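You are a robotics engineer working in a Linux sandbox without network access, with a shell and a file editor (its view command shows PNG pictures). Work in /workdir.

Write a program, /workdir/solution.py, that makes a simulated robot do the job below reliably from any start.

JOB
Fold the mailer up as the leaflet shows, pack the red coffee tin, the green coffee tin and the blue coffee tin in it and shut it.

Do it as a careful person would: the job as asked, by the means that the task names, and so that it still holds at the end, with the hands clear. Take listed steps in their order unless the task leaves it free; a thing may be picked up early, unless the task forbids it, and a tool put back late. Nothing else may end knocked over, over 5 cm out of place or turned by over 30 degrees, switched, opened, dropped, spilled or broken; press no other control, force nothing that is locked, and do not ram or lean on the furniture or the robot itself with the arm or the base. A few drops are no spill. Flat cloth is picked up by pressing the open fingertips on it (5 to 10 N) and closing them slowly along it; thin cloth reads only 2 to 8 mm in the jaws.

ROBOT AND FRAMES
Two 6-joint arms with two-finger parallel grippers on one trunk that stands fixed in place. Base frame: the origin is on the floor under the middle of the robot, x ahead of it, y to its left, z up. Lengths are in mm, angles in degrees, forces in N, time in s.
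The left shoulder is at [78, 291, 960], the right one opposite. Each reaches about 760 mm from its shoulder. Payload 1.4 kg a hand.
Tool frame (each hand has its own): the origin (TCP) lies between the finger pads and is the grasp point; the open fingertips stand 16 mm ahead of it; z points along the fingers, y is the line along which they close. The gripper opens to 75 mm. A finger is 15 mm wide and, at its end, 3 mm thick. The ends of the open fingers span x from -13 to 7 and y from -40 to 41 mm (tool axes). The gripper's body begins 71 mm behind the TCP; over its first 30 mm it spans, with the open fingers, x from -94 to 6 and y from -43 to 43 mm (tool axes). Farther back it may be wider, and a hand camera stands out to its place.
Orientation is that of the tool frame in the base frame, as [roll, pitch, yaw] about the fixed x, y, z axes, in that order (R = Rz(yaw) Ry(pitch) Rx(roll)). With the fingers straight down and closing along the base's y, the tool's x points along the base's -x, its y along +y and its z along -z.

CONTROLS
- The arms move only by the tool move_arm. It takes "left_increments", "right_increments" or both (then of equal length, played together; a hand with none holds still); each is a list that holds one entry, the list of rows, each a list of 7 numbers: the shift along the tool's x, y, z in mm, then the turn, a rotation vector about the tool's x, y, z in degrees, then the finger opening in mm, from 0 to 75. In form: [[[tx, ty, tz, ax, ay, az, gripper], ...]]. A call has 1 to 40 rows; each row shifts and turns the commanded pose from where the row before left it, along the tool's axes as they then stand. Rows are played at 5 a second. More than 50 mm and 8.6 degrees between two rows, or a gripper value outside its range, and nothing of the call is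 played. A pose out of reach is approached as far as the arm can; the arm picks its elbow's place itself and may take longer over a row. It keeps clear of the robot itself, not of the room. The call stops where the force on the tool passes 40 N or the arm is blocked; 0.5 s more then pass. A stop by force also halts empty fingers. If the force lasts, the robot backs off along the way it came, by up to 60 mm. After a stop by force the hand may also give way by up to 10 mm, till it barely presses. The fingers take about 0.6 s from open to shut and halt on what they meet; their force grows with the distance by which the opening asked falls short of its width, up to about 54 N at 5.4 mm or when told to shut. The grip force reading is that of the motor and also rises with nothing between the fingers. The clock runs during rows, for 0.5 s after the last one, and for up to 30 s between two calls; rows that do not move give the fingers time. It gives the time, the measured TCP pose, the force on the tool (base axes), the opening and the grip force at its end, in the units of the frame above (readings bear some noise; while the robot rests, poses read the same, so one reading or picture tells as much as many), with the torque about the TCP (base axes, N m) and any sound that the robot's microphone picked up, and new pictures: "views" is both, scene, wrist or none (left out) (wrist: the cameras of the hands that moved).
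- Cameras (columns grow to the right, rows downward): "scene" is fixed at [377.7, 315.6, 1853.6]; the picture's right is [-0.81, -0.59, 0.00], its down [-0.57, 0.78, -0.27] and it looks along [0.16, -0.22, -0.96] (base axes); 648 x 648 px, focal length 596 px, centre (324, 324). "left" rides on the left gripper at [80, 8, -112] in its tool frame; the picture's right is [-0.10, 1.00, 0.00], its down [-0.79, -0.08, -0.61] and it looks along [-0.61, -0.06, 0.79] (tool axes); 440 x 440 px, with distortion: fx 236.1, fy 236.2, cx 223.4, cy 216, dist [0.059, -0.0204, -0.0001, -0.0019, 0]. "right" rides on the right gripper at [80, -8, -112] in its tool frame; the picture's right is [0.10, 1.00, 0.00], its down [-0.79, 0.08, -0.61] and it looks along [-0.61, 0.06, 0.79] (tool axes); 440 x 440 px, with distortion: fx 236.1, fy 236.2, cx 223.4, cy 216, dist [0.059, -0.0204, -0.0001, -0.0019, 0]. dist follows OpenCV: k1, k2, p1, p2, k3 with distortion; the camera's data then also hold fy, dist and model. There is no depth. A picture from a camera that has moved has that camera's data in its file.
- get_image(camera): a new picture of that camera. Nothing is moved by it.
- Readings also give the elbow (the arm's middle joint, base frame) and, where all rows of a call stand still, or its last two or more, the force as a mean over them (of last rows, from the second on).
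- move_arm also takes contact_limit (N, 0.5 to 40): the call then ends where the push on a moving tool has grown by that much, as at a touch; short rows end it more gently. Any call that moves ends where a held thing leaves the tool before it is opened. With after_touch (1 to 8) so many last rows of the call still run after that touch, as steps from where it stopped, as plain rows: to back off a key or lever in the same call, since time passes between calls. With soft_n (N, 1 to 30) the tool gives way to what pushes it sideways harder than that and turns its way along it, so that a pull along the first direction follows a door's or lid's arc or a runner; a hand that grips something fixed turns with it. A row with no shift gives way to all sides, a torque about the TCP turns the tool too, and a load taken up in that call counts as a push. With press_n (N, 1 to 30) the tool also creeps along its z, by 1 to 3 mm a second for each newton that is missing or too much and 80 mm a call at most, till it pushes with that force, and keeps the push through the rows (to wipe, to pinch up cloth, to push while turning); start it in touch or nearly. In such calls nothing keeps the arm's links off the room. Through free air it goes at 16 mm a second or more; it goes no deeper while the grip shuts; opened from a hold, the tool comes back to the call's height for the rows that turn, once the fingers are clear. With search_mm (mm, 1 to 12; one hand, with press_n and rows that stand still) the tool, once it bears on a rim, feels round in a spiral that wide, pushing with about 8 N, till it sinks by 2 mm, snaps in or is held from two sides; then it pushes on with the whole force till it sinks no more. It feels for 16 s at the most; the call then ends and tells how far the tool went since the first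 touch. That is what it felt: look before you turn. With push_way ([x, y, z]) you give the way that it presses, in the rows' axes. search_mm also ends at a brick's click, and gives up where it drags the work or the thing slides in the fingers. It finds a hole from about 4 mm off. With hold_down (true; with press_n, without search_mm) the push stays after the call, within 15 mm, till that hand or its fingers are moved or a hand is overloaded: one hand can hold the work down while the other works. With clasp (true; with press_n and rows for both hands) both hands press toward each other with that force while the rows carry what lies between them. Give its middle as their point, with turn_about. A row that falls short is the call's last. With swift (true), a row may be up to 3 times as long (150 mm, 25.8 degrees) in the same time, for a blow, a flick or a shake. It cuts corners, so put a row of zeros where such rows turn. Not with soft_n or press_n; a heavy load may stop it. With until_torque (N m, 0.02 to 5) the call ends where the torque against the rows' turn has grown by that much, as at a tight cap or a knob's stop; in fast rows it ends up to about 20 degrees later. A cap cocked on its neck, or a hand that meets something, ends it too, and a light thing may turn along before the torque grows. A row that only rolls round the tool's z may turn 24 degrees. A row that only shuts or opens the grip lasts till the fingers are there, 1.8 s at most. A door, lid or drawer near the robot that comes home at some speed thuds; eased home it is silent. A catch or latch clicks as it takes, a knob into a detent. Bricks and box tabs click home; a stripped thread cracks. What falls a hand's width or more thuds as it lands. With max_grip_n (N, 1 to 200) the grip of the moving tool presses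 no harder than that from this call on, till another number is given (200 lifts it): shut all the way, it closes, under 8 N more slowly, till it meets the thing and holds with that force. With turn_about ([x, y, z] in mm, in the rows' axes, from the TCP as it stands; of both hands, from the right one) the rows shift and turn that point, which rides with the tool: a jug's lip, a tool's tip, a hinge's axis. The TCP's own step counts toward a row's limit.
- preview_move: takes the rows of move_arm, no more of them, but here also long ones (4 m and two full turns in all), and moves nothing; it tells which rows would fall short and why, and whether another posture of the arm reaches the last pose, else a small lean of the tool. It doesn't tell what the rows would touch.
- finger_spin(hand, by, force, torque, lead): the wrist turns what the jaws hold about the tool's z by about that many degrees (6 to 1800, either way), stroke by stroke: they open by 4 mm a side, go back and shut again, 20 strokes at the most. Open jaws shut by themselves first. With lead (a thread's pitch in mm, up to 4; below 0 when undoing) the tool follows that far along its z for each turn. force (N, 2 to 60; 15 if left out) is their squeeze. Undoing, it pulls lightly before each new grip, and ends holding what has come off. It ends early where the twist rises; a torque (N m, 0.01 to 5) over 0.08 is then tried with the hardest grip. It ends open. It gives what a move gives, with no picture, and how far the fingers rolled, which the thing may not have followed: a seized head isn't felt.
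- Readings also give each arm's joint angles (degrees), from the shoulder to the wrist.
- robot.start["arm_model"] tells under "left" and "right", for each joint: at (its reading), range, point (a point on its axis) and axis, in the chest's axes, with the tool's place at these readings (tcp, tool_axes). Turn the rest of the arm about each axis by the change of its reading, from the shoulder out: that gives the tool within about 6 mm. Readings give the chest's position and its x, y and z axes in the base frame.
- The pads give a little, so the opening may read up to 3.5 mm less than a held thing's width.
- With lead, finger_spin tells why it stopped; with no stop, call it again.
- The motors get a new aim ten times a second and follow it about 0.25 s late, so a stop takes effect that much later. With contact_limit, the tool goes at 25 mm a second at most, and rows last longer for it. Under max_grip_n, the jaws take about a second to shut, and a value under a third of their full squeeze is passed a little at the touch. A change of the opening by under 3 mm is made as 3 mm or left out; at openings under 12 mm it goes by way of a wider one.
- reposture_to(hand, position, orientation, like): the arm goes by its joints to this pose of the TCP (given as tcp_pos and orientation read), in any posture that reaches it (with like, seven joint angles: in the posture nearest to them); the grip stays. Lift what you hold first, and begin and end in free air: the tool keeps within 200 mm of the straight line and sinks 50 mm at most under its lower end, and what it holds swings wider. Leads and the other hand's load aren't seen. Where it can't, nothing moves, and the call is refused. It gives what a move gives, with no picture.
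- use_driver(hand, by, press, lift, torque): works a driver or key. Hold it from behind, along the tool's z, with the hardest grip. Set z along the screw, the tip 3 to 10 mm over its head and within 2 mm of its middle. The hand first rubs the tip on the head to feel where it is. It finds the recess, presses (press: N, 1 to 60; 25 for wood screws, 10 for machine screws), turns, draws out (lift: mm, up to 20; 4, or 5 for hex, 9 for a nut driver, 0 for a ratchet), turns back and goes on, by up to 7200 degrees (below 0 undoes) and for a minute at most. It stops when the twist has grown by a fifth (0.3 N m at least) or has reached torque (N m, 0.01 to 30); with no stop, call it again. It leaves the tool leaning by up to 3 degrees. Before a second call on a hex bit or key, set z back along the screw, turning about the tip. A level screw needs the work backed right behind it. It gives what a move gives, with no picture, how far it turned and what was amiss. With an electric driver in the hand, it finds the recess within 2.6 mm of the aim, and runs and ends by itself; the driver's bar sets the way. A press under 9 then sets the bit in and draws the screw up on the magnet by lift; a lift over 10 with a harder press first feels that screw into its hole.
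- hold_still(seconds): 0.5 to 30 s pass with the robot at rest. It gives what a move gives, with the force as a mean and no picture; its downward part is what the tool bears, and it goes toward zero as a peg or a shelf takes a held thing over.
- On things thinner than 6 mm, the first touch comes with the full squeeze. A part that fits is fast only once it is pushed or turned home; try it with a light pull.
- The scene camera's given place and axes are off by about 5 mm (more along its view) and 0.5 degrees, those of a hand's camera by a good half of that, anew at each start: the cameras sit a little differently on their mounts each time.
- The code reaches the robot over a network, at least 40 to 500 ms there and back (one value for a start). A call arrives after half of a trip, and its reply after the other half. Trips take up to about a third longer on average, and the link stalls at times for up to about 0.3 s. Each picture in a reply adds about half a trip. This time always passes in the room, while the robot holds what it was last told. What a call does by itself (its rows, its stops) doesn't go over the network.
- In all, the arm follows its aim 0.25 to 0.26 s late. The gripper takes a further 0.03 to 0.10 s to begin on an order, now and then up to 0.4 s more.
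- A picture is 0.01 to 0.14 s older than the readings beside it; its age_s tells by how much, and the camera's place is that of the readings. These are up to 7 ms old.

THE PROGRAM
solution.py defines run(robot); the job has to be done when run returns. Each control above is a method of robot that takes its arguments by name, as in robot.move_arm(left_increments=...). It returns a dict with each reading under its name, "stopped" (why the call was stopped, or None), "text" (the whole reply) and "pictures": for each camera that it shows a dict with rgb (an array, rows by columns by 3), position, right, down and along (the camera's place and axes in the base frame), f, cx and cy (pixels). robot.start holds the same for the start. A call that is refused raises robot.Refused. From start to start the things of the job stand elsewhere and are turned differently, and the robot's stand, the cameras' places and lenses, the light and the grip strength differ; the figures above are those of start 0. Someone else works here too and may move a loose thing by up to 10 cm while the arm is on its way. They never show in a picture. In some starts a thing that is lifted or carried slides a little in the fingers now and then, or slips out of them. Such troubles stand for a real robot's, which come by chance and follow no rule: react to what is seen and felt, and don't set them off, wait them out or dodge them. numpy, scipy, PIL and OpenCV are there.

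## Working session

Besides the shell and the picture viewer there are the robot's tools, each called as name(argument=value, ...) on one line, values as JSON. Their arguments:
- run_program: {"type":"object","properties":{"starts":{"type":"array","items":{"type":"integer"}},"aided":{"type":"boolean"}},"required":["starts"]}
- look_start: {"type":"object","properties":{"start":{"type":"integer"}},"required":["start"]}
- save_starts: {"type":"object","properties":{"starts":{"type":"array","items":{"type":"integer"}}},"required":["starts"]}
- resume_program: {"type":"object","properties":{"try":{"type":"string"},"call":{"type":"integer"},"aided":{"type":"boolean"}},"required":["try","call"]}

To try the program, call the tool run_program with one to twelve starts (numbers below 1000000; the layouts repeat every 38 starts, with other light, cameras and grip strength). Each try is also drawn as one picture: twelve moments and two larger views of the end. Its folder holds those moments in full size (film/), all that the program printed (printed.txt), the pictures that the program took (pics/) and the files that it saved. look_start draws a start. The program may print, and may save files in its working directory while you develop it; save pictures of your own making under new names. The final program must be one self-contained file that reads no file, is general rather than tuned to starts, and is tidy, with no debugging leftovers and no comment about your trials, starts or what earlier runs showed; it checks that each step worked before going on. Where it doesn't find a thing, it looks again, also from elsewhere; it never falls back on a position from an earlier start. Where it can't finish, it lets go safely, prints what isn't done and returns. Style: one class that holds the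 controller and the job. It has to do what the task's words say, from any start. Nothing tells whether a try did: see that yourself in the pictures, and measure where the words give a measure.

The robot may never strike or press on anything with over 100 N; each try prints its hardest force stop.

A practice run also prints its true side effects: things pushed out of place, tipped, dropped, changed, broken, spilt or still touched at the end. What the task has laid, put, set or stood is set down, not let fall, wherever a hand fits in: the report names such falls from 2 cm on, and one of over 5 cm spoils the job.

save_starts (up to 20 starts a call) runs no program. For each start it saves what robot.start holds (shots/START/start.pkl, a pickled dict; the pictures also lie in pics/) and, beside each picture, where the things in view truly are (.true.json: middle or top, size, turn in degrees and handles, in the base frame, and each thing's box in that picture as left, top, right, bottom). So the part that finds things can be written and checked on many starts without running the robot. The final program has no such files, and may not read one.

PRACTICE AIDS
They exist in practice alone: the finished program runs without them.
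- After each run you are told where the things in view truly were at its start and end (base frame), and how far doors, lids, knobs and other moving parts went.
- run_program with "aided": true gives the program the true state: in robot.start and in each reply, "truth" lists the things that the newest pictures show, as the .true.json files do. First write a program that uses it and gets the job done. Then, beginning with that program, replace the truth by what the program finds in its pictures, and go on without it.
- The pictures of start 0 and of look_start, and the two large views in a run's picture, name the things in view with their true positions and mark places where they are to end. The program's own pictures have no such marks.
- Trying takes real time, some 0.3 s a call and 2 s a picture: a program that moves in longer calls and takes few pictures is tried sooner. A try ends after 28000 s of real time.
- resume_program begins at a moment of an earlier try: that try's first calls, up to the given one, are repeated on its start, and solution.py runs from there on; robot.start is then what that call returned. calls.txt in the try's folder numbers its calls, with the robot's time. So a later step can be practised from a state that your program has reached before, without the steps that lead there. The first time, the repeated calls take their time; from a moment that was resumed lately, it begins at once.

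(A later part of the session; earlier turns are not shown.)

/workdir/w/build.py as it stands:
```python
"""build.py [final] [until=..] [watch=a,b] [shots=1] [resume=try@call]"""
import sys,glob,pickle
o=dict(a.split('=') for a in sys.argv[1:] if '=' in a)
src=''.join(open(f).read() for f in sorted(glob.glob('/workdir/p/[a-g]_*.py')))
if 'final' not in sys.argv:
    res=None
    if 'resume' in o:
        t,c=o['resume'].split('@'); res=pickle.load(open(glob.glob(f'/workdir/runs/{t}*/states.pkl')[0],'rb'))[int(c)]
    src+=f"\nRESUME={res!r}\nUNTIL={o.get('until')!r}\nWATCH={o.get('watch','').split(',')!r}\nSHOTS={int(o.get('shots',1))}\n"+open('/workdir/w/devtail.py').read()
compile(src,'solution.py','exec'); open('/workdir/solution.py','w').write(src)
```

```bash
cd /workdir && cat p/f_look.py
```

```text
    # ------------------------------------------------------------ looking

    def snap(self, camera='scene'):
        return with_layers(self.robot.get_image(camera=camera)['pictures'][camera])

    def hand_camera(self, hand, picture):
        """The true pose of the hand's camera for a picture taken at the last reading."""
        return (tool_at(hand, self.true_joints(hand)) @ inv(self.reading(hand))
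                @ camera_pose(picture) @ self.mounts[hand])

    def find_blank(self):
        """Finds the flat blank anywhere on the table, with the scene camera as it is given."""
        for azimuths in (PARKS, (70,), (20,)):
            self.park(azimuths)
            self.picture = self.snap()
            self.camera = camera_pose(self.picture)
            middle = on_table(400, 120, -90)
            self.place = middle @ search_place(self.picture, inv(middle) @ self.camera, {}, 300, range(-90, 91, 2), 3.)
            if self.fit_scene_camera() > 200:
                return
        raise LookupError('the mailer was not found')

    def fit_scene_camera(self):
        """Sets the scene camera by the flat blank, whose place is taken as known."""
        view = inv(self.place) @ self.camera
        view = inv(search_place(self.picture, view, {}, 40, range(-4, 5))) @ view
        view, _, agree = fit_camera(self.picture, view, (10, 10, 10, .5, .5, .5))
        self.camera = self.place @ view
        return agree

    def viewpoints(self, hand, count=12):
        """Tool poses, as unlike each other as can be, from which the hand's camera sees the blank."""
        rng, found = np.random.default_rng(0), []
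        for _ in range(4000):
            R = axes([*rng.normal(0, .5, 2), -1], rng.normal(size=3))
            sight = R @ unit([-.3, 0, .95])
            eye = [*rng.uniform(-70, 70, 2), 0] + 40 * Y - sight * rng.uniform(220, 360)
            T = pose(eye - R @ [80, 0, -112], R)
            if sight[2] < -.65 and 75 < T[2, 3] < 210 and self.reach(hand, self.place @ T) > 15:
                found.append(T)
        found = [T for T in found[:400] if self.keep_off(carry(self.place @ T, hand_points(hand, 75))).min() > 45
                 and carry(T, hand_points(hand, 75))[:, 2].min() > 60]
        q = np.array([joints(hand, self.place @ T) for T in found]) * [2, 1, 1, 1, 1, .6]
        chosen = [0]
        while len(chosen) < min(count, len(found)):
            chosen.append(norm(q[:, None] - q[chosen], axis=-1).min(1).argmax())
        return [found[i] for i in sorted(chosen, key=lambda i: q[i, 5])]

    def study_blank(self, hand):
        """Pictures of the blank from the hand, each with the joint angles and the camera's mount."""
        shots = []
        for T in self.viewpoints(hand):
            try:
                self.travel({hand: T}, 75, 45, rest=1, views='wrist')
            except RuntimeError as trouble:
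                print(f'looking at the blank: {trouble}')
                self.park()
                continue
            picture = with_layers(self.reply['pictures'][hand])
            shots.append((picture, self.true_joints(hand) - self.offsets[hand],
                          inv(self.reading(hand)) @ camera_pose(picture), self.width(hand)))
        return shots

    def fit_arms(self, shots):
        """Finds the joints' offsets, the cameras' mounts and the blank's place from such pictures."""
        spread = np.r_[20, 20, 3, [2, 2, 2, 2, 2, 4, 2, 2, 3, .3, .3, .3] * 2]
        x, fingers = np.zeros(27), []

        def parts(x, hand):
            own = x[3 + 12 * HANDS.index(hand):]
            return self.place @ pose([x[0], x[1], 0], rot(Z, x[2])), own[:6], motion(own[6:12])

        def predicted(x, hand, q, mount):
            place, offsets, error = parts(x, hand)
            return inv(place) @ tool_at(hand, q + offsets) @ mount @ error

        for hand in HANDS:
            tips = []
            for picture, _, mount, width in shots[hand]:
                ends = np.array([[5.3, s * (width / 2 + 1.8), 12.4] for s in (1, -1)])
                pixels = [find_fingertip(picture, p) for p in project(picture, mount, ends)]
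                if all(p is not None for p in pixels):
                    tips.append((picture, mount, ends, np.array(pixels)))
            fingers.append(tips)
        for rough in (True, False):
            seen = []
            for hand in HANDS:
                for picture, q, mount, _ in shots[hand]:
                    view = predicted(x, hand, q, mount)
                    if rough:
                        view = inv(search_place(picture, view, {}, 50, range(-9, 10))) @ view
                    view, covariance, agree = fit_camera(picture, view, (30, 30, 30, 8, 8, 8))
                    if agree > 100:
                        weight = np.linalg.cholesky(inv(2 * covariance + np.diag([.3] * 3 + [.01] * 3))).T
                        seen.append((hand, q, mount, view, weight))

            def misfits(x):
                views = [w @ twist(inv(predicted(x, hand, q, mount)) @ view) for hand, q, mount, view, w in seen]
                ends = [np.median([(pixels - project(picture, mount @ parts(x, hand)[2], ends)).ravel()
                                   for picture, mount, ends, pixels in tips], 0) / .4
                        for hand, tips in zip(HANDS, fingers) if tips]
                return np.concatenate(views + ends + [x / spread])

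            x = least_squares(misfits, x, x_scale=spread, loss='soft_l1', diff_step=None, max_nfev=25).x
        good = Counter(hand for hand, q, mount, view, _ in seen
                       if norm(carry(view @ inv(mount), TIP) - carry(predicted(x, hand, q, mount) @ inv(mount), TIP)) < 4)
        place = parts(x, 'left')[0]
        for hand in HANDS:
            _, offsets, self.mounts[hand] = parts(x, hand)
            self.target[hand] = tool_at(hand, joints(hand, self.target[hand]) + offsets - self.offsets[hand])
            self.offsets[hand] = offsets
        self.place = place
        return min(good[hand] for hand in HANDS)

    def calibrate(self):
        """Brings the arms and all three cameras into one frame, by looking at the flat blank."""
        for _ in range(4):
            self.find_blank()
            self.leaflet = find_leaflet(self.picture, self.camera)
            self.find_tins(self.picture, self.camera)
            before, shots = place_of(self.place), {}
            for hand in HANDS:
                shots[hand] = self.study_blank(hand)
                self.park()
            self.look()
            if norm((place_of(self.place) - before) * [1, 1, 4]) < 3 and self.fit_arms(shots) >= 5:
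                self.fit_scene_camera()
                self.leaflet = find_leaflet(self.picture, self.camera)
                self.nearest = self.place[0, 3] - 70
                return
        raise LookupError('the arms could not be calibrated')

    def find_tins(self, picture, camera):
        """Updates the tins that this picture shows, and finds their board while they stand in a row."""
        xs, ys = np.arange(180, 800, 1.5), np.arange(-560, 420, 1.5)
        lids = [lid for lid in find_lids(picture, camera, xs, ys, BOARD_HEIGHT + TIN_HEIGHT, 3) if lid[0] > .9]
        if len(lids) == 3 and not self.locked():
            places = np.array([place for _, place, _ in lids])
            _, extent, (along, across) = np.linalg.svd(places - places.mean(0))
            if abs(extent[0] - 134) < 8 and extent[1] < 5 or self.board is None:
                self.board = np.array([places.mean(0) + a * along + b * across
                                       for a, b in ((145, 55), (145, -55), (-145, -55), (-145, 55))])
        named = []
        for _, place, (r, g, b) in sorted(lids, key=lambda lid: -np.ptp(lid[2])):
            likeness = {'red': r - g - .1, 'green': g - max(r, b) + .05, 'blue': b - g}
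            colour = max((c for c in COLOURS if c not in named), key=likeness.get)
            named.append(colour)
            top = np.r_[place, TABLE + BOARD_HEIGHT + TIN_HEIGHT]
            inside = self.in_mailer(carry(inv(self.place), top))
            if self.board is None or outside(self.board, place) > 0:
                top += (top - camera[:3, 3]) * (BOARD_HEIGHT - 3 * inside) / (camera[2, 3] - top[2])
            self.tins.pop(colour, None)
            self.packed.pop(colour, None)
            if inside:
                self.packed[colour] = carry(inv(self.place), top)[:2]
            else:
                self.tins[colour] = top

    def search_tins(self, colour):
        """Looks over the table with the hands' cameras for a tin that the scene camera doesn't show."""
        for hand in HANDS[::-1]:
            for azimuth in (15, -15, -45):
                T = tool_at(hand, np.array([-SIDE[hand] * azimuth, 15, 75, 85, 0, 0.]))
                self.travel({hand: inv(self.place) @ T}, 75, rest=1, views='wrist')
                picture = self.reply['pictures'][hand]
                self.find_tins(picture, self.hand_camera(hand, picture))
                if colour in self.tins:
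                    return self.park()
                self.check(colour not in self.packed, f'the {colour} tin is in the mailer already')
            self.park()
        raise LookupError(f'the {colour} tin was not found')

    def tin_offset(self, hand, colour):
        """How far a tin stands from where it was thought, as the hand above it sees it."""
        picture, top = self.reply['pictures'][hand], self.tins[colour]
        ticks = np.arange(-62, 62.1, 1)
        (score, place, _), = find_lids(picture, self.hand_camera(hand, picture),
                                       top[0] + ticks, top[1] + ticks, top[2] - TABLE, 1)
        self.check(score > .7 and norm(place - top[:2]) < 22, f'the {colour} tin is not where it was')
        return np.r_[place - top[:2], 0] @ self.place[:3, :3]

    def locked(self):
        return [hand for hand in HANDS if self.fold[f'{hand} inner'] > 85 and self.fold[f'{hand} wall'] > 84]

    def lid_lowered(self):
        return len(self.packed) == len(COLOURS) and self.fold['lid'] > 22

    def in_mailer(self, point):
        return len(self.locked()) == 2 and abs(point[0]) < 100 and abs(point[1]) < 66

    def expect(self, angles, doubt, others=()):
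        """Notes what a step should leave of these creases, and the doubt about them and others."""
        self.fold.update(angles)
        self.doubt.update(dict.fromkeys(angles, doubt), **dict(others))

    def usual_doubt(self):
        """The creases that may have been nudged since the last look."""
        doubt = {'lid': 4} if self.locked() else {}
        for wall in ('front', 'back'):
            if self.fold[wall] > 30 and not self.locked():
                doubt[wall] = 6
            for hand in set(HANDS) - set(self.locked()):
                if self.fold[wall] > 30:
                    doubt[f'{hand} {wall} ear'] = 10
        return doubt

    def look(self):
        """Parks the arms and finds the mailer's place and creases, and the tins."""
        doubt = {name: d for name, d in {**self.usual_doubt(), **self.doubt}.items() if d}
        fits = []
        for azimuths, reach in ((PARKS, 120), ((70,), 240), ((20,), 240)):
            self.park(azimuths)
            self.picture = self.snap()
            for other in [{}] + self.maybe:
                *fit, score = fit_mailer(self.picture, self.camera, self.place, {**self.fold, **other}, doubt, reach)
                fits.append((*fit, score - 4 * bool(other)))
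            place, fold, agree, _ = max(fits, key=lambda fit: fit[3])
            if agree > .5:
                break
            doubt = {name: max(d, 20) for name, d in doubt.items()}
        if agree < .4:
            raise LookupError('the mailer was lost from sight')
        self.place, self.fold, self.doubt, self.maybe = place, fold, {}, []
        if not self.lid_lowered():
            self.find_tins(self.picture, self.camera)
        if joints('left', self.target['left'])[0] < 0:
            self.park(PARKS[:1])

    def confirm(self):
        """Makes sure that the mailer still lies where it was last seen."""
        if self.rehearsal is None:
            picture, view = self.snap(), inv(self.place) @ self.camera
            moved = search_place(picture, view, self.fold, 110, range(-20, 21, 4))
            here, there = (evidence(picture, inv(T) @ view, self.fold, 3)[0] for T in (np.eye(4), moved))
            self.check(there < here + 25, 'the mailer has been moved')

    # ------------------------------------------------------------ where the mailer lies for each step

    def rehearse(self):
        """Runs through the steps without moving, and notes each one's poses and the room it takes."""
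        kept = {k: getattr(self, k).copy() for k in ('target', 'grip', 'fold', 'doubt', 'maybe', 'done')}
        self.fold = dict.fromkeys(self.fold, 0.)
        for name, act, _ in self.steps()[len(EDGES):]:
            self.rehearsal, points = [], [mark_points(panel_frames(self.fold))]
            if act.func == self.pack:
                self.travel({'right': pose([*SPOTS[act.args[0]], 100], along_jaws('right', 20, 0, 10))}, 68)
            else:
                act()
            for hand, start, end, grip in self.rehearsal:
                whole = twist(inv(start) @ end)
                points += [carry(start @ motion(whole * t), hand_points(hand, round(grip)))
                           for t in np.linspace(1, 0, 1 + int(norm(whole[:3]) / 12))]
            points = np.concatenate(points)
            points = points[np.argsort(points[:, 2])]
            points = points[np.unique(np.round(points[:, :2] / 10), axis=0, return_index=True)[1]]
            poses = {hand: np.array([r[2] for r in self.rehearsal if r[0] == hand]) for hand in HANDS}
            self.stages[name] = poses, points[points[:, 2] < 110]
        self.__dict__.update(kept, rehearsal=None)

    def stage_margins(self, name, places):
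        """For each place of the mailer, the least margin of the arms and of the room in this step."""
        poses, points = self.stages[name]
        frames = np.array([on_table(*p) for p in places])
        margins = np.min([self.reach(hand, frames[:, None] @ T).min(1) for hand, T in poses.items() if len(T)], 0)
        margins = np.minimum(margins, places[:, 0] - self.nearest + 25)
        for i in np.nonzero(margins > -15)[0]:
            margins[i] = min(margins[i], self.keep_off(carry(frames[i], points)).min())
        return margins

    def choose_station(self, name):
        """Where to move the mailer for this step, or None if it lies well enough."""
        here, order = place_of(self.place), list(self.stages)
        name = name if name in order else order[0]
        margin = self.stage_margins(name, here[None])[0]
        if margin >= 12:
            return None
        score = np.minimum(self.stage_margins(name, STATIONS), 28)
        if score.max() < margin + 7:
            return None
        near = np.nonzero(score > max(score.max() - 10, margin + 5))[0]
        value, last = score[near] - .02 * norm((STATIONS[near] - here) * [1, 1, 2], axis=1), score[near]
        for later in order[order.index(name) + 1:][:7]:
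            last = np.minimum(last, self.stage_margins(later, STATIONS[near]))
            value += .3 * np.clip(last, 0, 24)
        outline = mark_points(panel_frames(self.fold))

        def free(a, b):
            return min(self.keep_off(carry(on_table(*(a + (b - a) * t)), outline)).min() for t in np.linspace(0, 1, 8))

        enough = min(6, free(here, here) - 1)
        for station in STATIONS[near[np.argsort(-value)]]:
            if free(here, station) >= enough:
                return station
        detours = [here + [dx, dy, 0] for dy in (30, 60, 90) for dx in (0, -30)]
        best = STATIONS[near[value.argmax()]]
        return max(detours, key=lambda via: min(free(here, via), free(via, best), 10))
```

```bash
cd /workdir && sed -n 1,330p p/g_steps.py
```

```text
    # ------------------------------------------------------------ holding and pushing the mailer

    def pin(self, hand, approach, R, force):
        """Sets the shut fingers on the last point of the approach and leans on it."""
        spot = tip_at(approach[-1], R)
        self.travel({hand: tip_at(approach[0], R)})
        self.confirm()
        self.go({hand: [tip_at(p, R) for p in approach[1:-1]] + [shift(0, 0, 11) @ spot]})
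        self.go({hand: [spot, Way(spot, 0, -force * Z)]}, step=4, rest=1)

    def unpin(self, hand, *shifts):
        T = self.aim(hand)
        self.go({hand: [T, shift(0, 0, 8) @ T]}, step=6)
        self.go({hand: [shift(*s) @ T for s in shifts]})

    def pin_floor(self, hand, out, force):
        x = SIDE[hand] * out
        self.pin(hand, [(x, -25, 130), (x, 0, 70), (x, 5, 3)], along_jaws(hand, 30, 15), force)

    def unpin_floor(self, hand):
        self.unpin(hand, (0, -5, 67), (0, -30, 127), (SIDE[hand] * 100, -45, 150))

    def pin_tin(self, hand):
        x, y = max((self.packed or SPOTS).values(), key=lambda spot: SIDE[hand] * spot[0])
        self.pin(hand, [(1.5 * x, -55, 130), (x, y - 8, 75), (x, y, 41)], along_jaws(hand, 30, 28), 22)

    def unpin_tin(self, hand):
        self.unpin(hand, (0, -8, 35), (SIDE[hand] * 30, -45, 90), (SIDE[hand] * 150, -50, 110))

    def drag(self, moves):
        """Takes the mailer through these moves with a fingertip on each flat side panel."""
        places = [self.place @ D for D in (moves[0], moves[len(moves) // 2], moves[-1])]

        def way(spot):
            return unit(carry(moves[-1], spot) - spot)

        def hold(hand, spot, turn, lean, spin):
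            azimuth = joints(hand, places[1] @ pose(spot, axes(-Z, X)))[0]
            T = tip_at(spot, leaning(azimuth - place_of(self.place)[2] + turn, lean, spin))
            room = min(self.room(hand, shift(0, 0, z) @ T, 0, 30, place)
                       for place, z in zip(places + places[::2], (0, 0, 0, 90, 90)))
            dig = digging(hand, self.place @ T, self.place[:3, :3] @ way(spot))
            cost = 14 * max(dig - .2, 0) + 3 * max(-dig - .4, 0) + abs(np.array([lean, turn, spin, spot[1]])) @ [.08, .03, .01, .03]
            return min(room, 18) - cost, T

        holds = {hand: max((hold(hand, np.array([SIDE[hand] * 145, y, 3.]), turn, lean, spin)
                            for y in (0, -45) for lean in (0, 12, 25, 38) for turn in (0, -40, 40, -80, 80)
                            for spin in (0, -60, 60)), key=lambda h: h[0])[1] for hand in HANDS}
        self.travel({hand: shift(0, 0, 90) @ T for hand, T in holds.items()})
        self.confirm()
        self.go({hand: [shift(0, 0, 11) @ T] for hand, T in holds.items()})
        self.go({hand: [T, Way(T, 0, -11 * Z)] for hand, T in holds.items()}, step=4, rest=1)
        push = {hand: 6 * way(carry(T, TIP)) - 11 * Z for hand, T in holds.items()}
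        for D in moves[1:] + moves[-1:]:
            self.go({hand: [Way(D @ T, 0, push[hand])] for hand, T in holds.items()}, step=8, rest=1)
            lag = {hand: (carry(D @ T, TIP) - carry(self.now(hand), TIP)) * [1, 1, 0] for hand, T in holds.items()}
            for hand in HANDS:
                change = .2 * lag[hand] + .5 * (self.load(hand)[0][2] - 11) * Z
                push[hand] = np.clip(push[hand] + change, [-11, -11, -20], [11, 11, -6])
            if max(map(norm, lag.values())) > 28:
                break
        ends = {hand: pose(-lag[hand]) @ D @ T for hand, T in holds.items()}
        self.go({hand: [Way(T, 0, -11 * Z), T, shift(0, 0, 12) @ T] for hand, T in ends.items()}, step=6)
        self.go({hand: [shift(0, 0, 90) @ T] for hand, T in ends.items()})
        return D

    def slide(self, moves):
        """Takes the mailer through these moves by its front wall."""
        places = [self.place @ D for D in (moves[0], moves[len(moves) // 2], moves[-1])]

        def hold(hand, out, lean):
            T = tip_at([SIDE[hand] * out, -66.5, 45], along_jaws(hand, lean))
            room = min(self.room(hand, shift(0, 0, z) @ T, 30, 35, place) for place in places for z in (0, 60))
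            return min(room, 16) - .05 * abs(lean - 15) - .05 * abs(out), hand, T

        _, hand, T = max((hold(h, out, lean) for h in HANDS for out in (-45, 45, 65) for lean in (0, 15, 30, 45)),
                         key=lambda h: h[0])
        aside = shift(0, -55 * cos(self.fold['front']), 0)
        self.travel({hand: shift(0, 0, 60) @ aside @ T}, 30)
        self.confirm()
        self.go({hand: [aside @ T, T]}, step=15, rest=1)
        self.go({hand: [Way(grip=0)]}, rest=4, max_grip_n=20)
        self.go({hand: [D @ T for D in moves]}, step=12, rest=2)
        T = moves[-1] @ T
        self.go({hand: [Way(T, 30), T, T, shift(0, 0, 60) @ T]}, step=20, max_grip_n=200)
        return moves[-1]

    def bring_to_station(self, name):
        """Moves the mailer to where the arms have reach and room for this step."""
        for _ in range(4):
            station = self.choose_station(name)
            if station is None:
                return
            here = place_of(self.place)
            count = 2 + int((norm((station - here)[:2]) + 2.5 * abs(station - here)[2]) / 25)
            moves = [inv(self.place) @ on_table(*(here + (station - here) * t)) for t in np.linspace(0, 1, count)]
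            self.place = self.place @ (self.slide if self.fold['front'] > 70 else self.drag)(moves)
            self.look()

    # ------------------------------------------------------------ folding the tray

    def lift_edge(self, name):
        """Bends a flat panel up a little: one finger pins its crease while the other rolls its edge up."""
        panel, roll = PANELS[name], 39 if 'inner' in name else 42
        out, axis = panel.out, np.cross(panel.out, Z)
        edge = np.array([*EDGES[name], 0.]) + (0, 9, -9)[self.attempt % 3] * axis
        length = dot(edge - panel.hinge, out)
        grip = min(length + (11, 8)[self.attempt % 2], 75)

        def hold(hand, across, ahead):
            R = rot(axis, -5) @ axes(-across * sin(ahead) - Z * cos(ahead), across)
            inner = np.array([np.interp(ahead, [-10, -5, 5, 10], [-1, 2.5, 2.5, 6]),
                              -np.sign(R[:, 1] @ out) * grip / 2, 14])
            T = tip_at(edge + 7 * out, R, inner * [1, -1, 1])
            rolled = about(edge - (grip - 7) * out, axis, roll + 5) @ shift(*-7 * out) @ T
            room = min(self.room(hand, A, grip, 45) for A in (T, shift(0, 0, 70) @ T, rolled, shift(0, 0, 40) @ rolled))
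            return min(room, 12) - .2 * abs(ahead) + .001 * self.reach(hand, self.place @ T), hand, T, inner

        _, hand, T, inner = max((hold(h, across, ahead) for h in HANDS for across in (axis, -axis)
                                 for ahead in range(-30, 31, 5)), key=lambda h: h[0])
        outer = inner * [1, -1, 1]
        self.travel({hand: shift(0, 0, 70) @ T}, grip)
        self.confirm()
        self.go({hand: [shift(0, 0, 10) @ T]}, rest=1)
        self.go({hand: [T, Way(T, grip, -8 * Z, outer)]}, step=3, rest=1)
        for _ in range(4):
            T = self.now(hand)
            self.go({hand: [Way(about(carry(T, outer), axis, .7) @ T, grip, -22 * Z - 3 * out, inner)]}, step=5, rest=1)
            force, torque = self.load(hand)
            if 1000 * dot(torque, axis) < -grip / 7 * max(force[2], 1):
                break
        self.go({hand: [Way(shift(*-3.5 * out) @ self.aim(hand), 0, -22 * Z - 5 * out, inner)]}, rest=6, max_grip_n=12)
        self.check(self.width(hand) > length - 8, 'the edge was missed')
        inner = inner * [1, self.width(hand) / grip, 1]
        pivot = np.r_[carry(self.now(hand), inner)[:2], carry(self.aim(hand), inner)[2]]
        T = tip_at(pivot, self.now(hand)[:3, :3], inner)
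        self.expect({name: 14}, 4)
        self.go({hand: [Way(about(pivot, axis, a) @ T, 0, -23 * Z - 4 * out, inner) for a in (0, .7, 1.4, 2.2, 3.5, 5, roll)]},
                turn=2.5, rest=1)
        held, T = self.width(hand) > length - 10, self.aim(hand)
        self.go({hand: [Way(T, 0, -12 * Z, inner), Way(T, grip), T, shift(0, 0, 6) @ T]}, step=12, rest=1)
        self.go({hand: [shift(0, 0, 40) @ T]}, max_grip_n=200)
        if not held:
            self.expect({name: 0}, 8)
        self.check(held, 'the edge slipped from the fingers')
        self.done.add(name)

    def behind_back(self, angle, out, radius=None):
        """The left fingertip behind the back wall, or behind the lid that hangs on it."""
        radius = radius or np.interp(angle, [40, 90, 120, 143], [134, 150, 145, 120])
        R = across_jaws('left', np.interp(angle, [30, 90, 130], [52, 40, 30]),
                        np.interp(angle, [15, 45, 80], [25, 15, 0]), np.interp(angle, [90, 150], [0, 10]))
        return tip_at([-out, 66.5 + radius * cos(angle), 1.5 + radius * sin(angle)], R)

    def raise_back(self):
        """Gets a finger under the lid by its lifted wing and swings the back wall up."""
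        low = np.array([2.5, 39, 14])

        def wedge(angle, out):
            R = rot(X, max(angle - 10, 0) / 2) @ across_jaws('left', 66, 22)
            return Way(tip_at([-out, 66.5 + 134 * cos(angle), 1.5 + 134 * sin(angle)], R, low), 75)

        flat = self.fold['back'] < 18
        self.done.discard('left wing')
        self.travel({'left': wedge(15, 180).pose if flat else self.behind_back(15, 180)}, 75 * flat)
        self.pin('right', [(75, -25, 110), (75, -25, 3)], across_jaws('right', 50, 30), 22)
        self.expect({'back': 56}, 30, {'left wing': 6})
        if flat:
            self.go({'left': [wedge(4, 170), wedge(.6, 162)]}, step=8, rest=1)
            self.go({'left': [wedge(.6, 140), wedge(1, 115), wedge(5, 105), wedge(8, 95)]}, step=8)
            self.go({'left': [wedge(a, 95) for a in np.linspace(8, 78, 7)[1:]]}, step=12)
            self.go({'left': [wedge(55, 95), wedge(32, 100), wedge(28, 175)]}, step=15)
        self.go({'left': [Way(grip=0), self.behind_back(10, 175), self.behind_back(4, 165)]}, rest=1)
        sweep = [self.behind_back(a, 105 if a < 40 else 88) for a in np.linspace(4, 108, 10)]
        self.go({'left': sweep}, step=13, rest=1)
        self.go({'left': sweep[:2:-1] + [self.behind_back(38, 200)]}, step=20)
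        self.unpin('right', (70, 0, 50))

    def crease_back(self):
        """Presses the back wall far over, so that it stays upright when let go."""
        start = min(self.fold['back'] - 17, 40)
        self.travel({'left': self.behind_back(start, 200)})
        self.pin('right', [(143, -35, 80), (143, -35, 3)], across_jaws('right', 45, 10), 24)
        self.expect({'back': 84}, 20)
        self.expect({'lid': 1}, 0)
        self.expect({'left back ear': -31, 'right back ear': -31}, 15)
        self.go({'left': [self.behind_back(a, 88) for a in np.linspace(start, 143, 11)]}, step=14, rest=1)
        self.go({'left': [self.behind_back(a, 88, r) for a, r in ((146, 90), (143, 62), (140, 52))]}, step=12, rest=1)
        for a, force in ((150, 10), (160, 18), (163, 26)):
            push = force * np.array([0, -sin(a), cos(a)])
            self.go({'left': [Way(self.behind_back(a - 5, 88, 52), 0, push)]}, step=6, rest=2)
        self.go({'left': [self.behind_back(a, 88, 52) for a in np.linspace(150, 60, 9)]
                 + [self.behind_back(40, 88, 70), self.behind_back(40, 200, 75)]}, step=15)
        self.unpin('right', (60, 0, 110))

    def raise_front(self):
        """Lifts the front wall by its edge and presses it far over."""
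        def arc(angle, radius, wall=0, inward=0, onward=0):
            T = tip_at([75, -66.5 - radius * cos(angle), 1.5 + radius * sin(angle)],
                       along_jaws('right', 25, np.interp(angle, [60, 120], [22, 10])))
            return Way(T, 0, rot(X, -wall) @ [0, inward, onward])

        self.travel({'right': shift(0, 0, 100) @ arc(2, 75).pose})
        self.pin('left', [(-55, -5, 110), (-55, 20, 40), (-55, 22, 3)],
                 along_jaws('left', 27, np.interp(self.fold['back'], [88, 94], [16, 23])), 25)
        self.done.discard('front')
        self.expect({'front': 90}, 40)
        self.expect({'left front ear': -38, 'right front ear': -38}, 20)
        self.go({'right': [arc(8, 74), arc(2, 72)]}, step=20, rest=1)
        self.go({'right': [arc(2, 61), arc(2, 60, 13, 5)]}, step=5, rest=1)
        self.go({'right': [arc(12, 59, 22, 5, 3), arc(25, 57, 35, 4, 4.5)]}, step=5, rest=1)
        self.go({'right': [arc(40, 54, 48, 2, 4.5), arc(55, 51, 62, 1, 4.5), arc(70, 50, 75, 0, 4.5),
                           arc(85, 50, 90, 0, 4.5)] + [arc(a, 50, a, 0, 5) for a in (100, 115, 130)]}, step=8, rest=1)
        for a, force in ((145, 10), (155, 18), (163, 25)):
            self.go({'right': [arc(a - 3, 50, a, 0, force)]}, step=6, rest=2)
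        self.go({'right': [arc(a, 50) for a in (150, 130, 110, 90, 70, 60)] + [shift(0, -10, 70) @ arc(60, 50).pose]},
                step=15)
        self.unpin('left', (0, -15, 70), (-30, -40, 130))

    def fold_ear(self, hand, wall):
        """Swings an ear far in, so that it stays square when let go."""
        s, f = SIDE[hand], 1 if wall == 'back' else -1
        hinge, flat, inward = np.array([105 * s, 67.3 * f, 23.5]), s * X, -f * Y

        def arc(a):
            R = (across_jaws(hand, np.interp(a, [40, 160], [58, 50]), np.interp(a, [40, 160], [25, 52]))
                 if wall == 'back' else along_jaws(hand, 40, np.interp(a, [60, 160], [5, -12])))
            return tip_at(hinge + 42 * (flat * cos(a) + inward * sin(a)) + 4 * (flat * sin(a) - inward * cos(a)), R)

        far = self.attempt > 0 or self.fold[f'{hand} {wall} ear'] < -52
        start, x, y = (-62, 120, 138) if far else (-32, 140, 120 if wall == 'back' else 127)
        path = ([(215, 0, 90), (205, y - 15, 45), (185, y, 24), (x, y, 24)] if wall == 'back' else
                [(x, -y, 100), (x, -y, 24)])
        path = [tip_at([s * x, y, z], arc(0)[:3, :3]) for x, y, z in path]
        self.travel({hand: path[0]})
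        self.pin_floor(OTHER[hand], 40, 18)
        self.expect({f'{hand} {wall} ear': 86}, 40)
        self.go({hand: path[1:]})
        self.go({hand: [arc(a) for a in np.linspace(start, 172, 14)]}, step=14, rest=1)
        self.go({hand: [arc(a) for a in np.linspace(172, 65, 5)[1:]] + [shift(s * 50, -f * 10, 70) @ arc(65)]}, step=20)
        self.unpin_floor(OTHER[hand])

    def square_wall(self, wall):
        """Nudges a wall upright again that its ears have pushed outward."""
        f, x = (1, 92) if wall == 'back' else (-1, 50)
        R = across_jaws('right', 58) if wall == 'back' else along_jaws('right', 25, 15)
        path = [tip_at([x, f * (73.5 + 44 * cos(a)), 1.5 + 44 * sin(a)], R) for a in (60, 85, 105)]
        path = ([tip_at([205, 0, 110], R), tip_at([205, 100, 50], R)] if wall == 'back' else
                [shift(0, 0, 60) @ path[0]]) + path
        self.travel({'right': path[0]})
        self.pin_floor('left', 50, 18)
        self.expect({wall: 89}, 8)
        self.go({'right': path[1:] + path[-2::-1]}, step=15)
        self.unpin_floor('left')
        self.done.add(f'square {wall}')

    def flatten_wing(self, hand):
        """Pushes a lifted wing back into the plane of the upright lid."""
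        def at(x, y):
            return tip_at([SIDE[hand] * x, y, 135], across_jaws(hand, 50, 0, 10))

        self.travel({hand: at(140, 5)})
        self.expect({f'{hand} wing': 0}, 10)
        self.go({hand: [at(140, 35), at(140, 60), at(138, 85)]}, step=12, rest=1)
        self.go({hand: [at(140, 40), at(160, 5)]}, step=20)

    def roll_side(self, hand):
        """Raises a side wall, rolls its inner wall over the ears and presses the tabs home."""
        s = SIDE[hand]
        upper = np.sign(across_jaws(hand, 50)[2, 1])

        def tool(x, z, lean, pitch, at=TIP):
            return tip_at([s * x, -22, z], across_jaws(hand, lean) @ rot(Y, -pitch), at)

        def rise(a, radius, lean, pitch=0, inward=0, onward=0):
            return Way(tool(108.3 + radius * cos(a), 1.5 + radius * sin(a), lean, pitch), 0,
                       rot(Y, -s * (a + 8)) @ [-s * inward, 0, onward])

        def scoop(a):
            """The open jaws, with the lower finger under the outer wall."""
            return Way(tool(108.3 + 42 * cos(a) + 3 * sin(a), 1.5 + 42 * sin(a) - 3 * cos(a), 57, 15,
                            [2.5, -upper * 39, 13]), 75)

        def roll(a, radius=42, force=0):
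            """One finger pushes the inner wall round while the other backs the outer wall."""
            x = 108.3 - 6.8 * sin(a / 2) - radius * sin(a) + 3 * cos(a)
            z = 64.6 + 6.8 * cos(a / 2) + radius * cos(a) + 3 * sin(a)
            low, backing = np.interp(a, [90, 120, 150, 180], [42, 38, 28, 22.6]), np.interp(a, [75, 110], [116, 111.5])
            lean = min(angle_of(z - low, backing - x), 55)
            grip = min(max((backing - x) / cos(lean), (z - 56) / sin(max(lean, 1))) - 2.8, 75)
            at = np.array([2.5, upper * (grip / 2 + 1.4), 13])
            push = np.array([-s * max(cos(a - 18), 0), 0, -sin(a - 18)])
            return Way(tool(x, z, lean, 22, at), grip, force * push, at)

        def ridge(z, force):
            """The upper finger's face on the ridge of a wall whose top is not bent enough."""
            at = np.array([2.5, upper * 25.4, 13])
            return Way(tool(96, z, 70, 12, at), 48, force * np.array([-.3 * s, 0, -1]), at)

        wall = self.fold[f'{hand} wall']
        rolled = self.fold[f'{hand} top'] + self.fold[f'{hand} inner'] > 70
        entry = scoop(np.clip(wall - 8, 5, 42)).pose @ shift(0, 0, -75) if rolled else rise(0, 142, 28).pose
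        self.travel({hand: shift(0, 0, 70) @ entry})
        self.pin_floor(OTHER[hand], 35 if self.locked() else 50, 22)
        if self.locked() and self.fold[f'{hand} wing'] > 10:
            self.flatten_wing(hand)
            self.travel({hand: shift(0, 0, 70) @ entry})
        self.done -= {'square back', 'square front', f'{hand} inner'}
        self.expect({f'{hand} wall': 50, f'{hand} top': 20, f'{hand} inner': 20}, 20)
        self.maybe = [{f'{hand} {k}': a for k, a in state.items()} for state in
                      (LOCKED, {'wall': 55, 'top': 40, 'inner': 70}, {'wall': 0, 'top': 0, 'inner': 0})]
        if rolled:
            self.go({hand: [Way(entry, 75)] + [scoop(a) for a in np.linspace(np.clip(wall - 8, 5, 42), 88, 4)]}, step=12)
        else:
            self.go({hand: [rise(4, 142, 28), rise(1, 140, 28)]}, step=15, rest=1)
            self.go({hand: [rise(1, 130, 28), rise(1, 129, 28, 0, 3)]}, step=5, rest=1)
            self.go({hand: [rise(8, 127, 30, 0, 3, 1), rise(16, 124, 36, 0, 3, 1.5), rise(28, 119, 44, 0, 2, 1.5)]},
                    step=7)
            self.go({hand: [rise(42, 112, 52), rise(55, 106, 54), rise(68, 94, 54, 8), rise(78, 84, 55, 16),
                            rise(86, 79, 55, 22, 0, 2)]}, step=12, rest=1)
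        clicks, T = self.clicks, shift(0, 0, 8) @ roll(180).pose
        rocked = about(np.array([s * 111, 0, 30]), Y, s * 11) @ T
        for bent in (rolled, True, True):
            if bent:
                self.go({hand: [ridge(85, 0), ridge(72, 0)]}, step=10, rest=1)
                self.go({hand: [ridge(68, 12), ridge(64, 25), ridge(62, 25)]}, step=3, rest=2)
                self.go({hand: [ridge(64, 6), roll(130, 14, 4)]}, step=5, turn=4)
            else:
                self.go({hand: [roll(25, 10, 4)] + [roll(a, 10, 8) for a in (40, 55, 70, 85)]}, step=4, rest=1)
```

```bash
cd /workdir && sed -n 331,610p p/g_steps.py
```

```text
                self.go({hand: [roll(100, 11, 7), roll(115, 12, 6), roll(130, 14, 5)]}, step=4, rest=1)
            self.go({hand: [roll(140, 24, 2), roll(150, 36), roll(160)]}, step=5, rest=1)
            self.go({hand: [Way(T, 0)]}, step=6, rest=5, max_grip_n=28)
            for _ in range(4):
                if self.width(hand) > 10.5:
                    self.go({hand: [rocked, rocked, rocked, T]}, turn=2.5, rest=2, max_grip_n=28)
            self.go({hand: [T]}, rest=2, max_grip_n=14)
            for force in (20, 26):
                if self.clicks == clicks:
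                    self.go({hand: [Way(T, 0, -force * Z)]}, step=4, rest=3)
            self.go({hand: [shift(0, 0, -4) @ T]}, step=4)
            if self.clicks > clicks or self.rehearsal is not None:
                self.expect({'front': 89.3, 'back': 89.3, **{f'{hand} {k}': a for k, a in LOCKED.items()}}, 0)
                self.maybe = []
                break
            self.go({hand: [roll(a) for a in (160, 140, 120, 100)]}, step=8, max_grip_n=200)
        self.go({hand: [Way(grip=75 if self.maybe else 34)]}, rest=1, max_grip_n=200)
        T = self.aim(hand)
        self.go({hand: [T @ shift(0, 0, -55), shift(s * 30, -25, 45) @ T @ shift(0, 0, -55)]}, step=20)
        self.unpin_floor(OTHER[hand])

    # ------------------------------------------------------------ packing

    def best_grasp(self, hand, middle, lean, turns, grip, colour):
        """The room and the pose of the best grasp of an upright tin, of those with these azimuths."""
        def rated(turn):
            T = pose(middle, leaning(turn, lean))
            room = min(self.room(hand, shift(0, 0, z) @ T, grip, 12, but=colour) for z in (0, 85))
            return min(room, 12) - .02 * abs(turn - np.mean(turns)), T

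        return max(map(rated, turns), key=lambda grasp: grasp[0])

    def plan_carry(self, colour):
        """The hand, and the poses at which it takes a tin and sets it down.

        A tin that is too far off to go straight into the mailer is first brought nearer.
        """
        middle = carry(inv(self.place), self.tins[colour]) - (TIN_HEIGHT / 2 - 7) * Z
        hand = 'right' if middle[0] > -60 else 'left'

        def on_table_at(middle, lean):
            ahead = joints(hand, self.place @ pose(middle, axes(-Z, X)))[0] - place_of(self.place)[2]
            return self.best_grasp(hand, middle, lean, ahead + np.arange(-60, 61, 15), 75, colour)

        def inside(lean):
            return self.best_grasp(hand, np.r_[SPOTS[colour], TIN_HEIGHT / 2 + 9] + 3 * SIDE[hand] * X, lean,
                                   90 + 90 * SIDE[hand] + np.arange(-20, 21, 5), 68, colour)

        takes = [(lean, *on_table_at(middle, lean)) for lean in range(0, 51, 5)]
        plans = [(min(room, there) - .05 * lean, take, put)
                 for lean, room, take in takes if room > 0 and lean <= 35 for there, put in [inside(lean)]]
        room, take, put = max(plans, key=lambda plan: plan[0], default=(-1, None, None))
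        if room > 1:
            return hand, take, put
        lean, room, take = max(takes, key=lambda t: t[1] - .15 * t[0])
        self.check(room > -3, f'the {colour} tin is out of reach')
        spots = [np.array([x, self.place[1, 3] - SIDE[hand] * y, TABLE]) for y in range(210, 391, 30)
                 for x in np.arange(self.nearest + 70, 500, 30)]
        grasps = [on_table_at(carry(inv(self.place), p) + (TIN_HEIGHT / 2 + 6) * Z, lean)
                  for p in spots if self.keep_off(p) > TIN_RADIUS + 15]
        self.check(grasps, 'there is no room to set the tin down')
        return hand, take, max(grasps, key=lambda grasp: grasp[0] - .005 * norm(grasp[1][:2, 3]))[1]

    def pack(self, colour):
        """Carries a tin into the mailer, or nearer to it."""
        if colour not in self.tins:
            self.search_tins(colour)
        hand, take, put = self.plan_carry(colour)
        aside = SIDE[hand] * max(240, SIDE[hand] * take[0, 3])
        way = [pose([aside, np.clip(take[1, 3], -25, 150), 115], take[:3, :3]),
               pose([SIDE[hand] * 210, -25, 115], put[:3, :3]), pose([put[0, 3], -25, 115], put[:3, :3])]
        inward = self.in_mailer(put[:3, 3])
        self.travel({hand: shift(0, 0, 40) @ way[0]}, 75)
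        self.travel({hand: shift(0, 0, 70) @ take}, 75, rest=1, views='wrist')
        take = pose(self.tin_offset(hand, colour)) @ take
        self.go({hand: [shift(0, 0, 70) @ take, shift(0, 0, 25) @ take, take]}, step=15, rest=2)
        self.go({hand: [Way(grip=0)]}, rest=6, max_grip_n=30)
        self.check(abs(self.width(hand) - 2 * TIN_RADIUS) < 6, f'the {colour} tin was missed')
        del self.tins[colour]
        self.go({hand: [shift(0, 0, 33) @ take, shift(0, 0, 80) @ take]}, step=15, holding=True)
        self.go({hand: (way if inward else []) + [shift(0, 0, 75) @ put]}, by_joints=True, holding=True)
        self.check(self.width(hand) > 2 * TIN_RADIUS - 8, f'the {colour} tin was lost')
        self.go({hand: [shift(0, 0, 14) @ put, shift(0, 0, 5) @ put]}, step=15, rest=1, holding=True)
        self.go({hand: [put]}, step=3, rest=2, holding=True)
        self.check(self.width(hand) > 2 * TIN_RADIUS - 8, f'the {colour} tin was lost')
        if inward:
            self.packed[colour] = self.now(hand)[:2, 3]
        self.go({hand: [Way(grip=68)]}, rest=3, max_grip_n=200)
        self.go({hand: [shift(0, 0, 65) @ put] + (way[:0:-1] if inward else [])})

    # ------------------------------------------------------------ shutting

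    def lid_frame(self, angle=None):
        """What takes a point of the upright lid to its place at this angle, or as the lid stands."""
        return about(np.array([0, 66.5, 64.5]), X, self.fold['lid'] if angle is None else angle)

    def fold_wing(self, hand):
        """Takes a wing by its faces and turns it in, then pushes it far over."""
        s, lid = SIDE[hand], self.lid_frame()
        hinge, finger = np.array([97.2 * s, 67.5, 132]), np.sign(along_jaws(hand, 0)[1, 1])
        start = np.clip(self.fold[f'{hand} wing'], 0, 70)

        def out(a):
            return np.array([s * cos(a), -sin(a), 0])

        def held(a):
            return lid @ tip_at(hinge + 30 * out(a), along_jaws(hand, 58, 0, a))

        def pushed(a, force=3.5):
            grip = np.interp(a, [75, 100], [10, 30])
            at = np.array([2.5, finger * (grip / 2 + 1.4), 14])
            spot = hinge + np.interp(a, [75, 105], [32, 42]) * out(a) + 3 * out(a - 90) + [0, np.interp(a, [100, 160], [0, 6]), -4]
            return Way(lid @ tip_at(spot, along_jaws(hand, 58, 0, np.interp(a, [75, 130], [70, 80])), at),
                       grip, force * out(a + 90), at)

        self.travel({hand: held(start) @ shift(0, 0, -50)}, 50)
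        self.pin_tin(OTHER[hand])
        self.expect({f'{hand} wing': 50}, 25)
        self.go({hand: [held(start)]}, step=20, rest=1)
        self.go({hand: [Way(grip=0)]}, rest=5, max_grip_n=20)
        self.check(self.width(hand) > 1, 'the wing was missed')
        self.go({hand: [held(a) for a in np.linspace(start, 70, 8)]}, rest=1)
        self.go({hand: [pushed(a) for a in np.linspace(80, 172, 12)]}, step=10, rest=2, max_grip_n=200)
        self.expect({f'{hand} wing': 91}, 0 if f'{hand} wing folded' in self.done else 4)
        self.maybe = [] if f'{hand} wing folded' in self.done else [{f'{hand} wing': a} for a in (10, 35, 55)]
        self.done.add(f'{hand} wing folded')
        last = pushed(100).pose
        self.go({hand: [pushed(a, 0) for a in np.linspace(154, 100, 4)]
                 + [shift(s * 12, -8, 0) @ last, shift(s * 25, -55, 25) @ last]}, step=20)
        self.travel({hand: tip_at([s * 215, -65, 150], along_jaws(hand, 20))})
        self.unpin_tin(OTHER[hand])

    def fold_tuck(self):
        """Takes the tuck flap by its faces and rolls it over."""
        hinge, lid, start = np.array([0, 66.5, 191.5]), self.fold['lid'], np.clip(self.fold['tuck'], 0, 50)
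        upright = tip_at(hinge + [62, 0, 30], axes([-cos(35), 0, -sin(35)], -Z))

        def held(tuck, lid):
            return self.lid_frame(lid) @ about(hinge, X, tuck) @ upright

        self.travel({'right': held(start, lid) @ shift(0, 0, -70)}, 50)
        self.pin_tin('left')
        self.expect({'tuck': 50}, 25, {'lid': 8})
        self.go({'right': [held(start, lid)]}, step=20, rest=1)
        self.go({'right': [Way(grip=0)]}, rest=5, max_grip_n=25)
        self.check(self.width('right') > 1, 'the tuck flap was missed')
        self.go({'right': [held(start + (70 - start) * t, lid * (1 - t)) for t in np.linspace(.1, 1, 10)]
                 + [held(85, -5), held(95, -12), held(103, -18)]}, rest=1)
        self.go({'right': [held(90, -10), held(70, 0), held(52, 3)]}, rest=1)
        self.go({'right': [Way(grip=36), Way(grip=36), held(52, 3) @ shift(0, 0, -55)]}, max_grip_n=200)
        self.unpin_tin('left')

    def shut_lid(self):
        """Bends the tuck flap in with one finger, brings the lid down with the other and presses it home."""
        hinge, finger = np.array([35, 66.5, 64.5]), np.sign(along_jaws('right', 0)[1, 1])

        def out(a):
            return np.array([0, -sin(a), cos(a)])

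        def wedged(lid, tuck, ahead, gap, force=0, off=3):
            spot = hinge + 127 * out(lid) + 45 * out(lid + tuck) + off * out(lid + tuck - 90)
            grip = (3 + gap - dot(spot - hinge, out(lid - 90))) / cos(lid - ahead) - 2.8
            at = np.array([2.5, -finger * (grip / 2 + 1.4), 14])
            return Way(tip_at(spot, along_jaws('right', 20, ahead), at), grip, -force * out(lid), at)

        def pressed(lid, ahead=5, grip=75, force=0):
            at = np.array([2.5, finger * (grip / 2 + 1.4), 14])
            return Way(tip_at(hinge + 96 * out(lid) + 3 * out(lid - 90), along_jaws('right', 20, ahead), at),
                       grip, force * out(lid + 90), at)

        lid, upright = (self.fold['lid'], False) if self.lid_lowered() else (0, True)
        bends = [(1, 50, 12, 14, 0), (4, 56, 11, 12, 3), (8, 72, 9, 10, 5), (12, 92, 7, 7, 5), (15, 106, 5, 3, 5),
                 (17, 119, 3, -1, 5)]
        gain = np.interp(lid, [35, 55], [1, .2])
        bends = [wedged(lid + gain * a, tuck, lid + gain * a + ahead - a, gap, force)
                 for a, tuck, ahead, gap, force in bends if upright or tuck > min(self.fold['tuck'], 100) - 16]
        first = (pressed(50) if lid > 66 else
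                 wedged(lid + 1, 50 if upright else min(self.fold['tuck'], 100), lid + 14, 14, 0, 22 if upright else 14))
        self.travel({'right': shift(70, 0, 10) @ first.pose}, first.grip)
        if upright:
            self.pin_tin('left')
        else:
            self.confirm()
        self.expect({'lid': 42, 'tuck': 70}, 8)
        self.maybe = [{'lid': 2, 'tuck': 55}, {'lid': 66, 'tuck': 105}, SHUT]
        self.go({'right': [first]})
        if lid <= 66:
            self.go({'right': bends}, step=6, rest=1)
            if upright:
                self.unpin_tin('left')
            for angles, force in (((28, 40), 4), ((50, 58), 3), ((63, 68), 2)):
                if angles[0] > lid + 15 * gain:
                    self.go({'right': [wedged(a, 119, a - 14, -1, force) for a in angles]}, step=5.5, turn=4, rest=1)
            self.go({'right': [pressed(70, 40, 44, 3), pressed(72, 25, 52, 4)]}, step=5, turn=4)
        self.go({'right': [pressed(74, force=4)]}, step=5, turn=4, rest=1)
        self.go({'right': [pressed(a, force=5) for a in (78, 84, 88)]}, step=5, rest=1)
        if carry(self.now('right'), pressed(88).at)[2] < 82:
            self.go({'right': [pressed(89, force=14)]}, step=5, rest=3)
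        if carry(self.now('right'), pressed(88).at)[2] < 73:
            self.expect(SHUT, 4)
            self.maybe = [{'lid': 45, 'tuck': 65}, {'left wing': 0}, {'right wing': 0}]
        self.go({'right': [pressed(89), pressed(80), pressed(50), shift(120, 0, 60) @ pressed(50).pose]}, step=8)

    # ------------------------------------------------------------ the job

    def steps(self):
        """The steps in their order, each with how it is done and how it is seen to be done."""
        steps = []

        def add(name, is_done, *act):
            steps.append((name, partial(*act), is_done))

        def past(crease, least):
            return lambda: self.fold[crease] > least

        def lifted(name):
            corners = carry(panel_frames(self.fold)[NAMES.index(name)], PANELS[name].outline)
            return name in self.done or corners[:, 2].max() > 25

        def squared(wall):
            return self.locked() or f'square {wall}' in self.done and self.fold[wall] > 84

        for name in EDGES:
            add(f'lift the {name} edge', partial(lifted, name), self.lift_edge, name)
        add('raise the back wall', past('back', 42), self.raise_back)
        add('crease the back wall', past('back', 68), self.crease_back)
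        add('raise the front wall', past('front', 68), self.raise_front)
        for hand in HANDS[::-1]:
            for wall in ('back', 'front'):
                add(f'fold the {hand} {wall} ear', past(f'{hand} {wall} ear', 62), self.fold_ear, hand, wall)
        for wall in ('back', 'front'):
            add(f'square the {wall} wall', partial(squared, wall), self.square_wall, wall)
        for hand in HANDS[::-1]:
            add(f'lock the {hand} side', lambda hand=hand: hand in self.locked(), self.roll_side, hand)
        for colour in COLOURS:
            add(f'pack the {colour} tin', lambda colour=colour: colour in self.packed, self.pack, colour)
        for hand in HANDS:
            add(f'fold the {hand} wing', past(f'{hand} wing', 68), self.fold_wing, hand)
        add('fold the tuck flap', past('tuck', 35), self.fold_tuck)
        add('shut the lid', past('lid', 80), self.shut_lid)
        return steps

    def undone(self):
        return [(name, act) for name, act, is_done in self.steps() if not is_done()]

    def see_to(self, name, act):
        """Makes one attempt at a step, and looks at what has come of it."""
        self.attempt = self.attempts[name]
        self.attempts[name] += 1
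        if self.attempt == TRIES or self.lid_lowered() and act.func != self.shut_lid:
            raise LookupError(f'could not {name}')
        try:
            self.bring_to_station(name)
            act()
        except RuntimeError as trouble:
            print(f'{name}: {trouble}')
            self.let_go()
            if self.fold['back'] > 30:
                self.doubt = {'lid': 3, 'tuck': 3, 'left wing': 6, 'right wing': 4, **self.doubt}
        self.look()

    def work(self):
        try:
            self.calibrate()
            self.rehearse()
            while self.undone():
                self.see_to(*self.undone()[0])
            print('The mailer is folded, packed and shut.')
        except (LookupError, RuntimeError, self.robot.Refused) as trouble:
            self.let_go()
            print(f'Stopped: {trouble}. Not done: {", ".join(name for name, _ in self.undone())}.')


def run(robot):
    Packer(robot).work()
```

```bash
cd /workdir && python3 w/build.py && (python3 w/mock2.py 0 2 7 2>&1 | tail -30) 
```

```text
The mailer is folded, packed and shut.
0 calls 336 t 1067 cpu 43 [lift the right inner e: [390 210 -75]] [lift the right inner e: [390 210 -75]] [lift the right inner e: [390 210 -75]] [lift the right inner e: [390 210 -75]] [lift the front edge: [390 210 -75]] [lift the front edge: [390 210 -75]] [fold the left front ea: [380 0 -100]] red:r40>table red:r15 green:r25 blue:r35 [fold the tuck flap: [380 60 -80]]
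The mailer is folded, packed and shut.
2 calls 345 t 1071 cpu 53 [lift the right inner e: [370 230 -70]] [lift the right inner e: [370 230 -70]] [lift the right inner e: [370 230 -70]] [lift the right inner e: [370 230 -70]] [raise the front wall: [420 20 -100]] [raise the front wall: [420 20 -100]] [raise the front wall: [420 20 -100]] [raise the front wall: [420 20 -100]] [fold the right back ea: [390 0 -100]] red:r25 green:r20 blue:r35 [fold the tuck flap: [380 60 -80]]
      raise the front wall/r/reach:4;
The mailer is folded, packed and shut.
7 calls 325 t 1019 cpu 44 [lift the right inner e: [410 140 -80]] [lift the right inner e: [410 140 -80]] [lift the right inner e: [410 140 -80]] [lift the right inner e: [410 140 -80]] [lift the front edge: [410 140 -80]] [lift the front edge: [410 140 -80]] [square the back wall: [380 160 -90]] [pack the red tin: [410 20 -85]] red:r25 green:r0 blue:r25
      crease the back wall/r/off:0;
```

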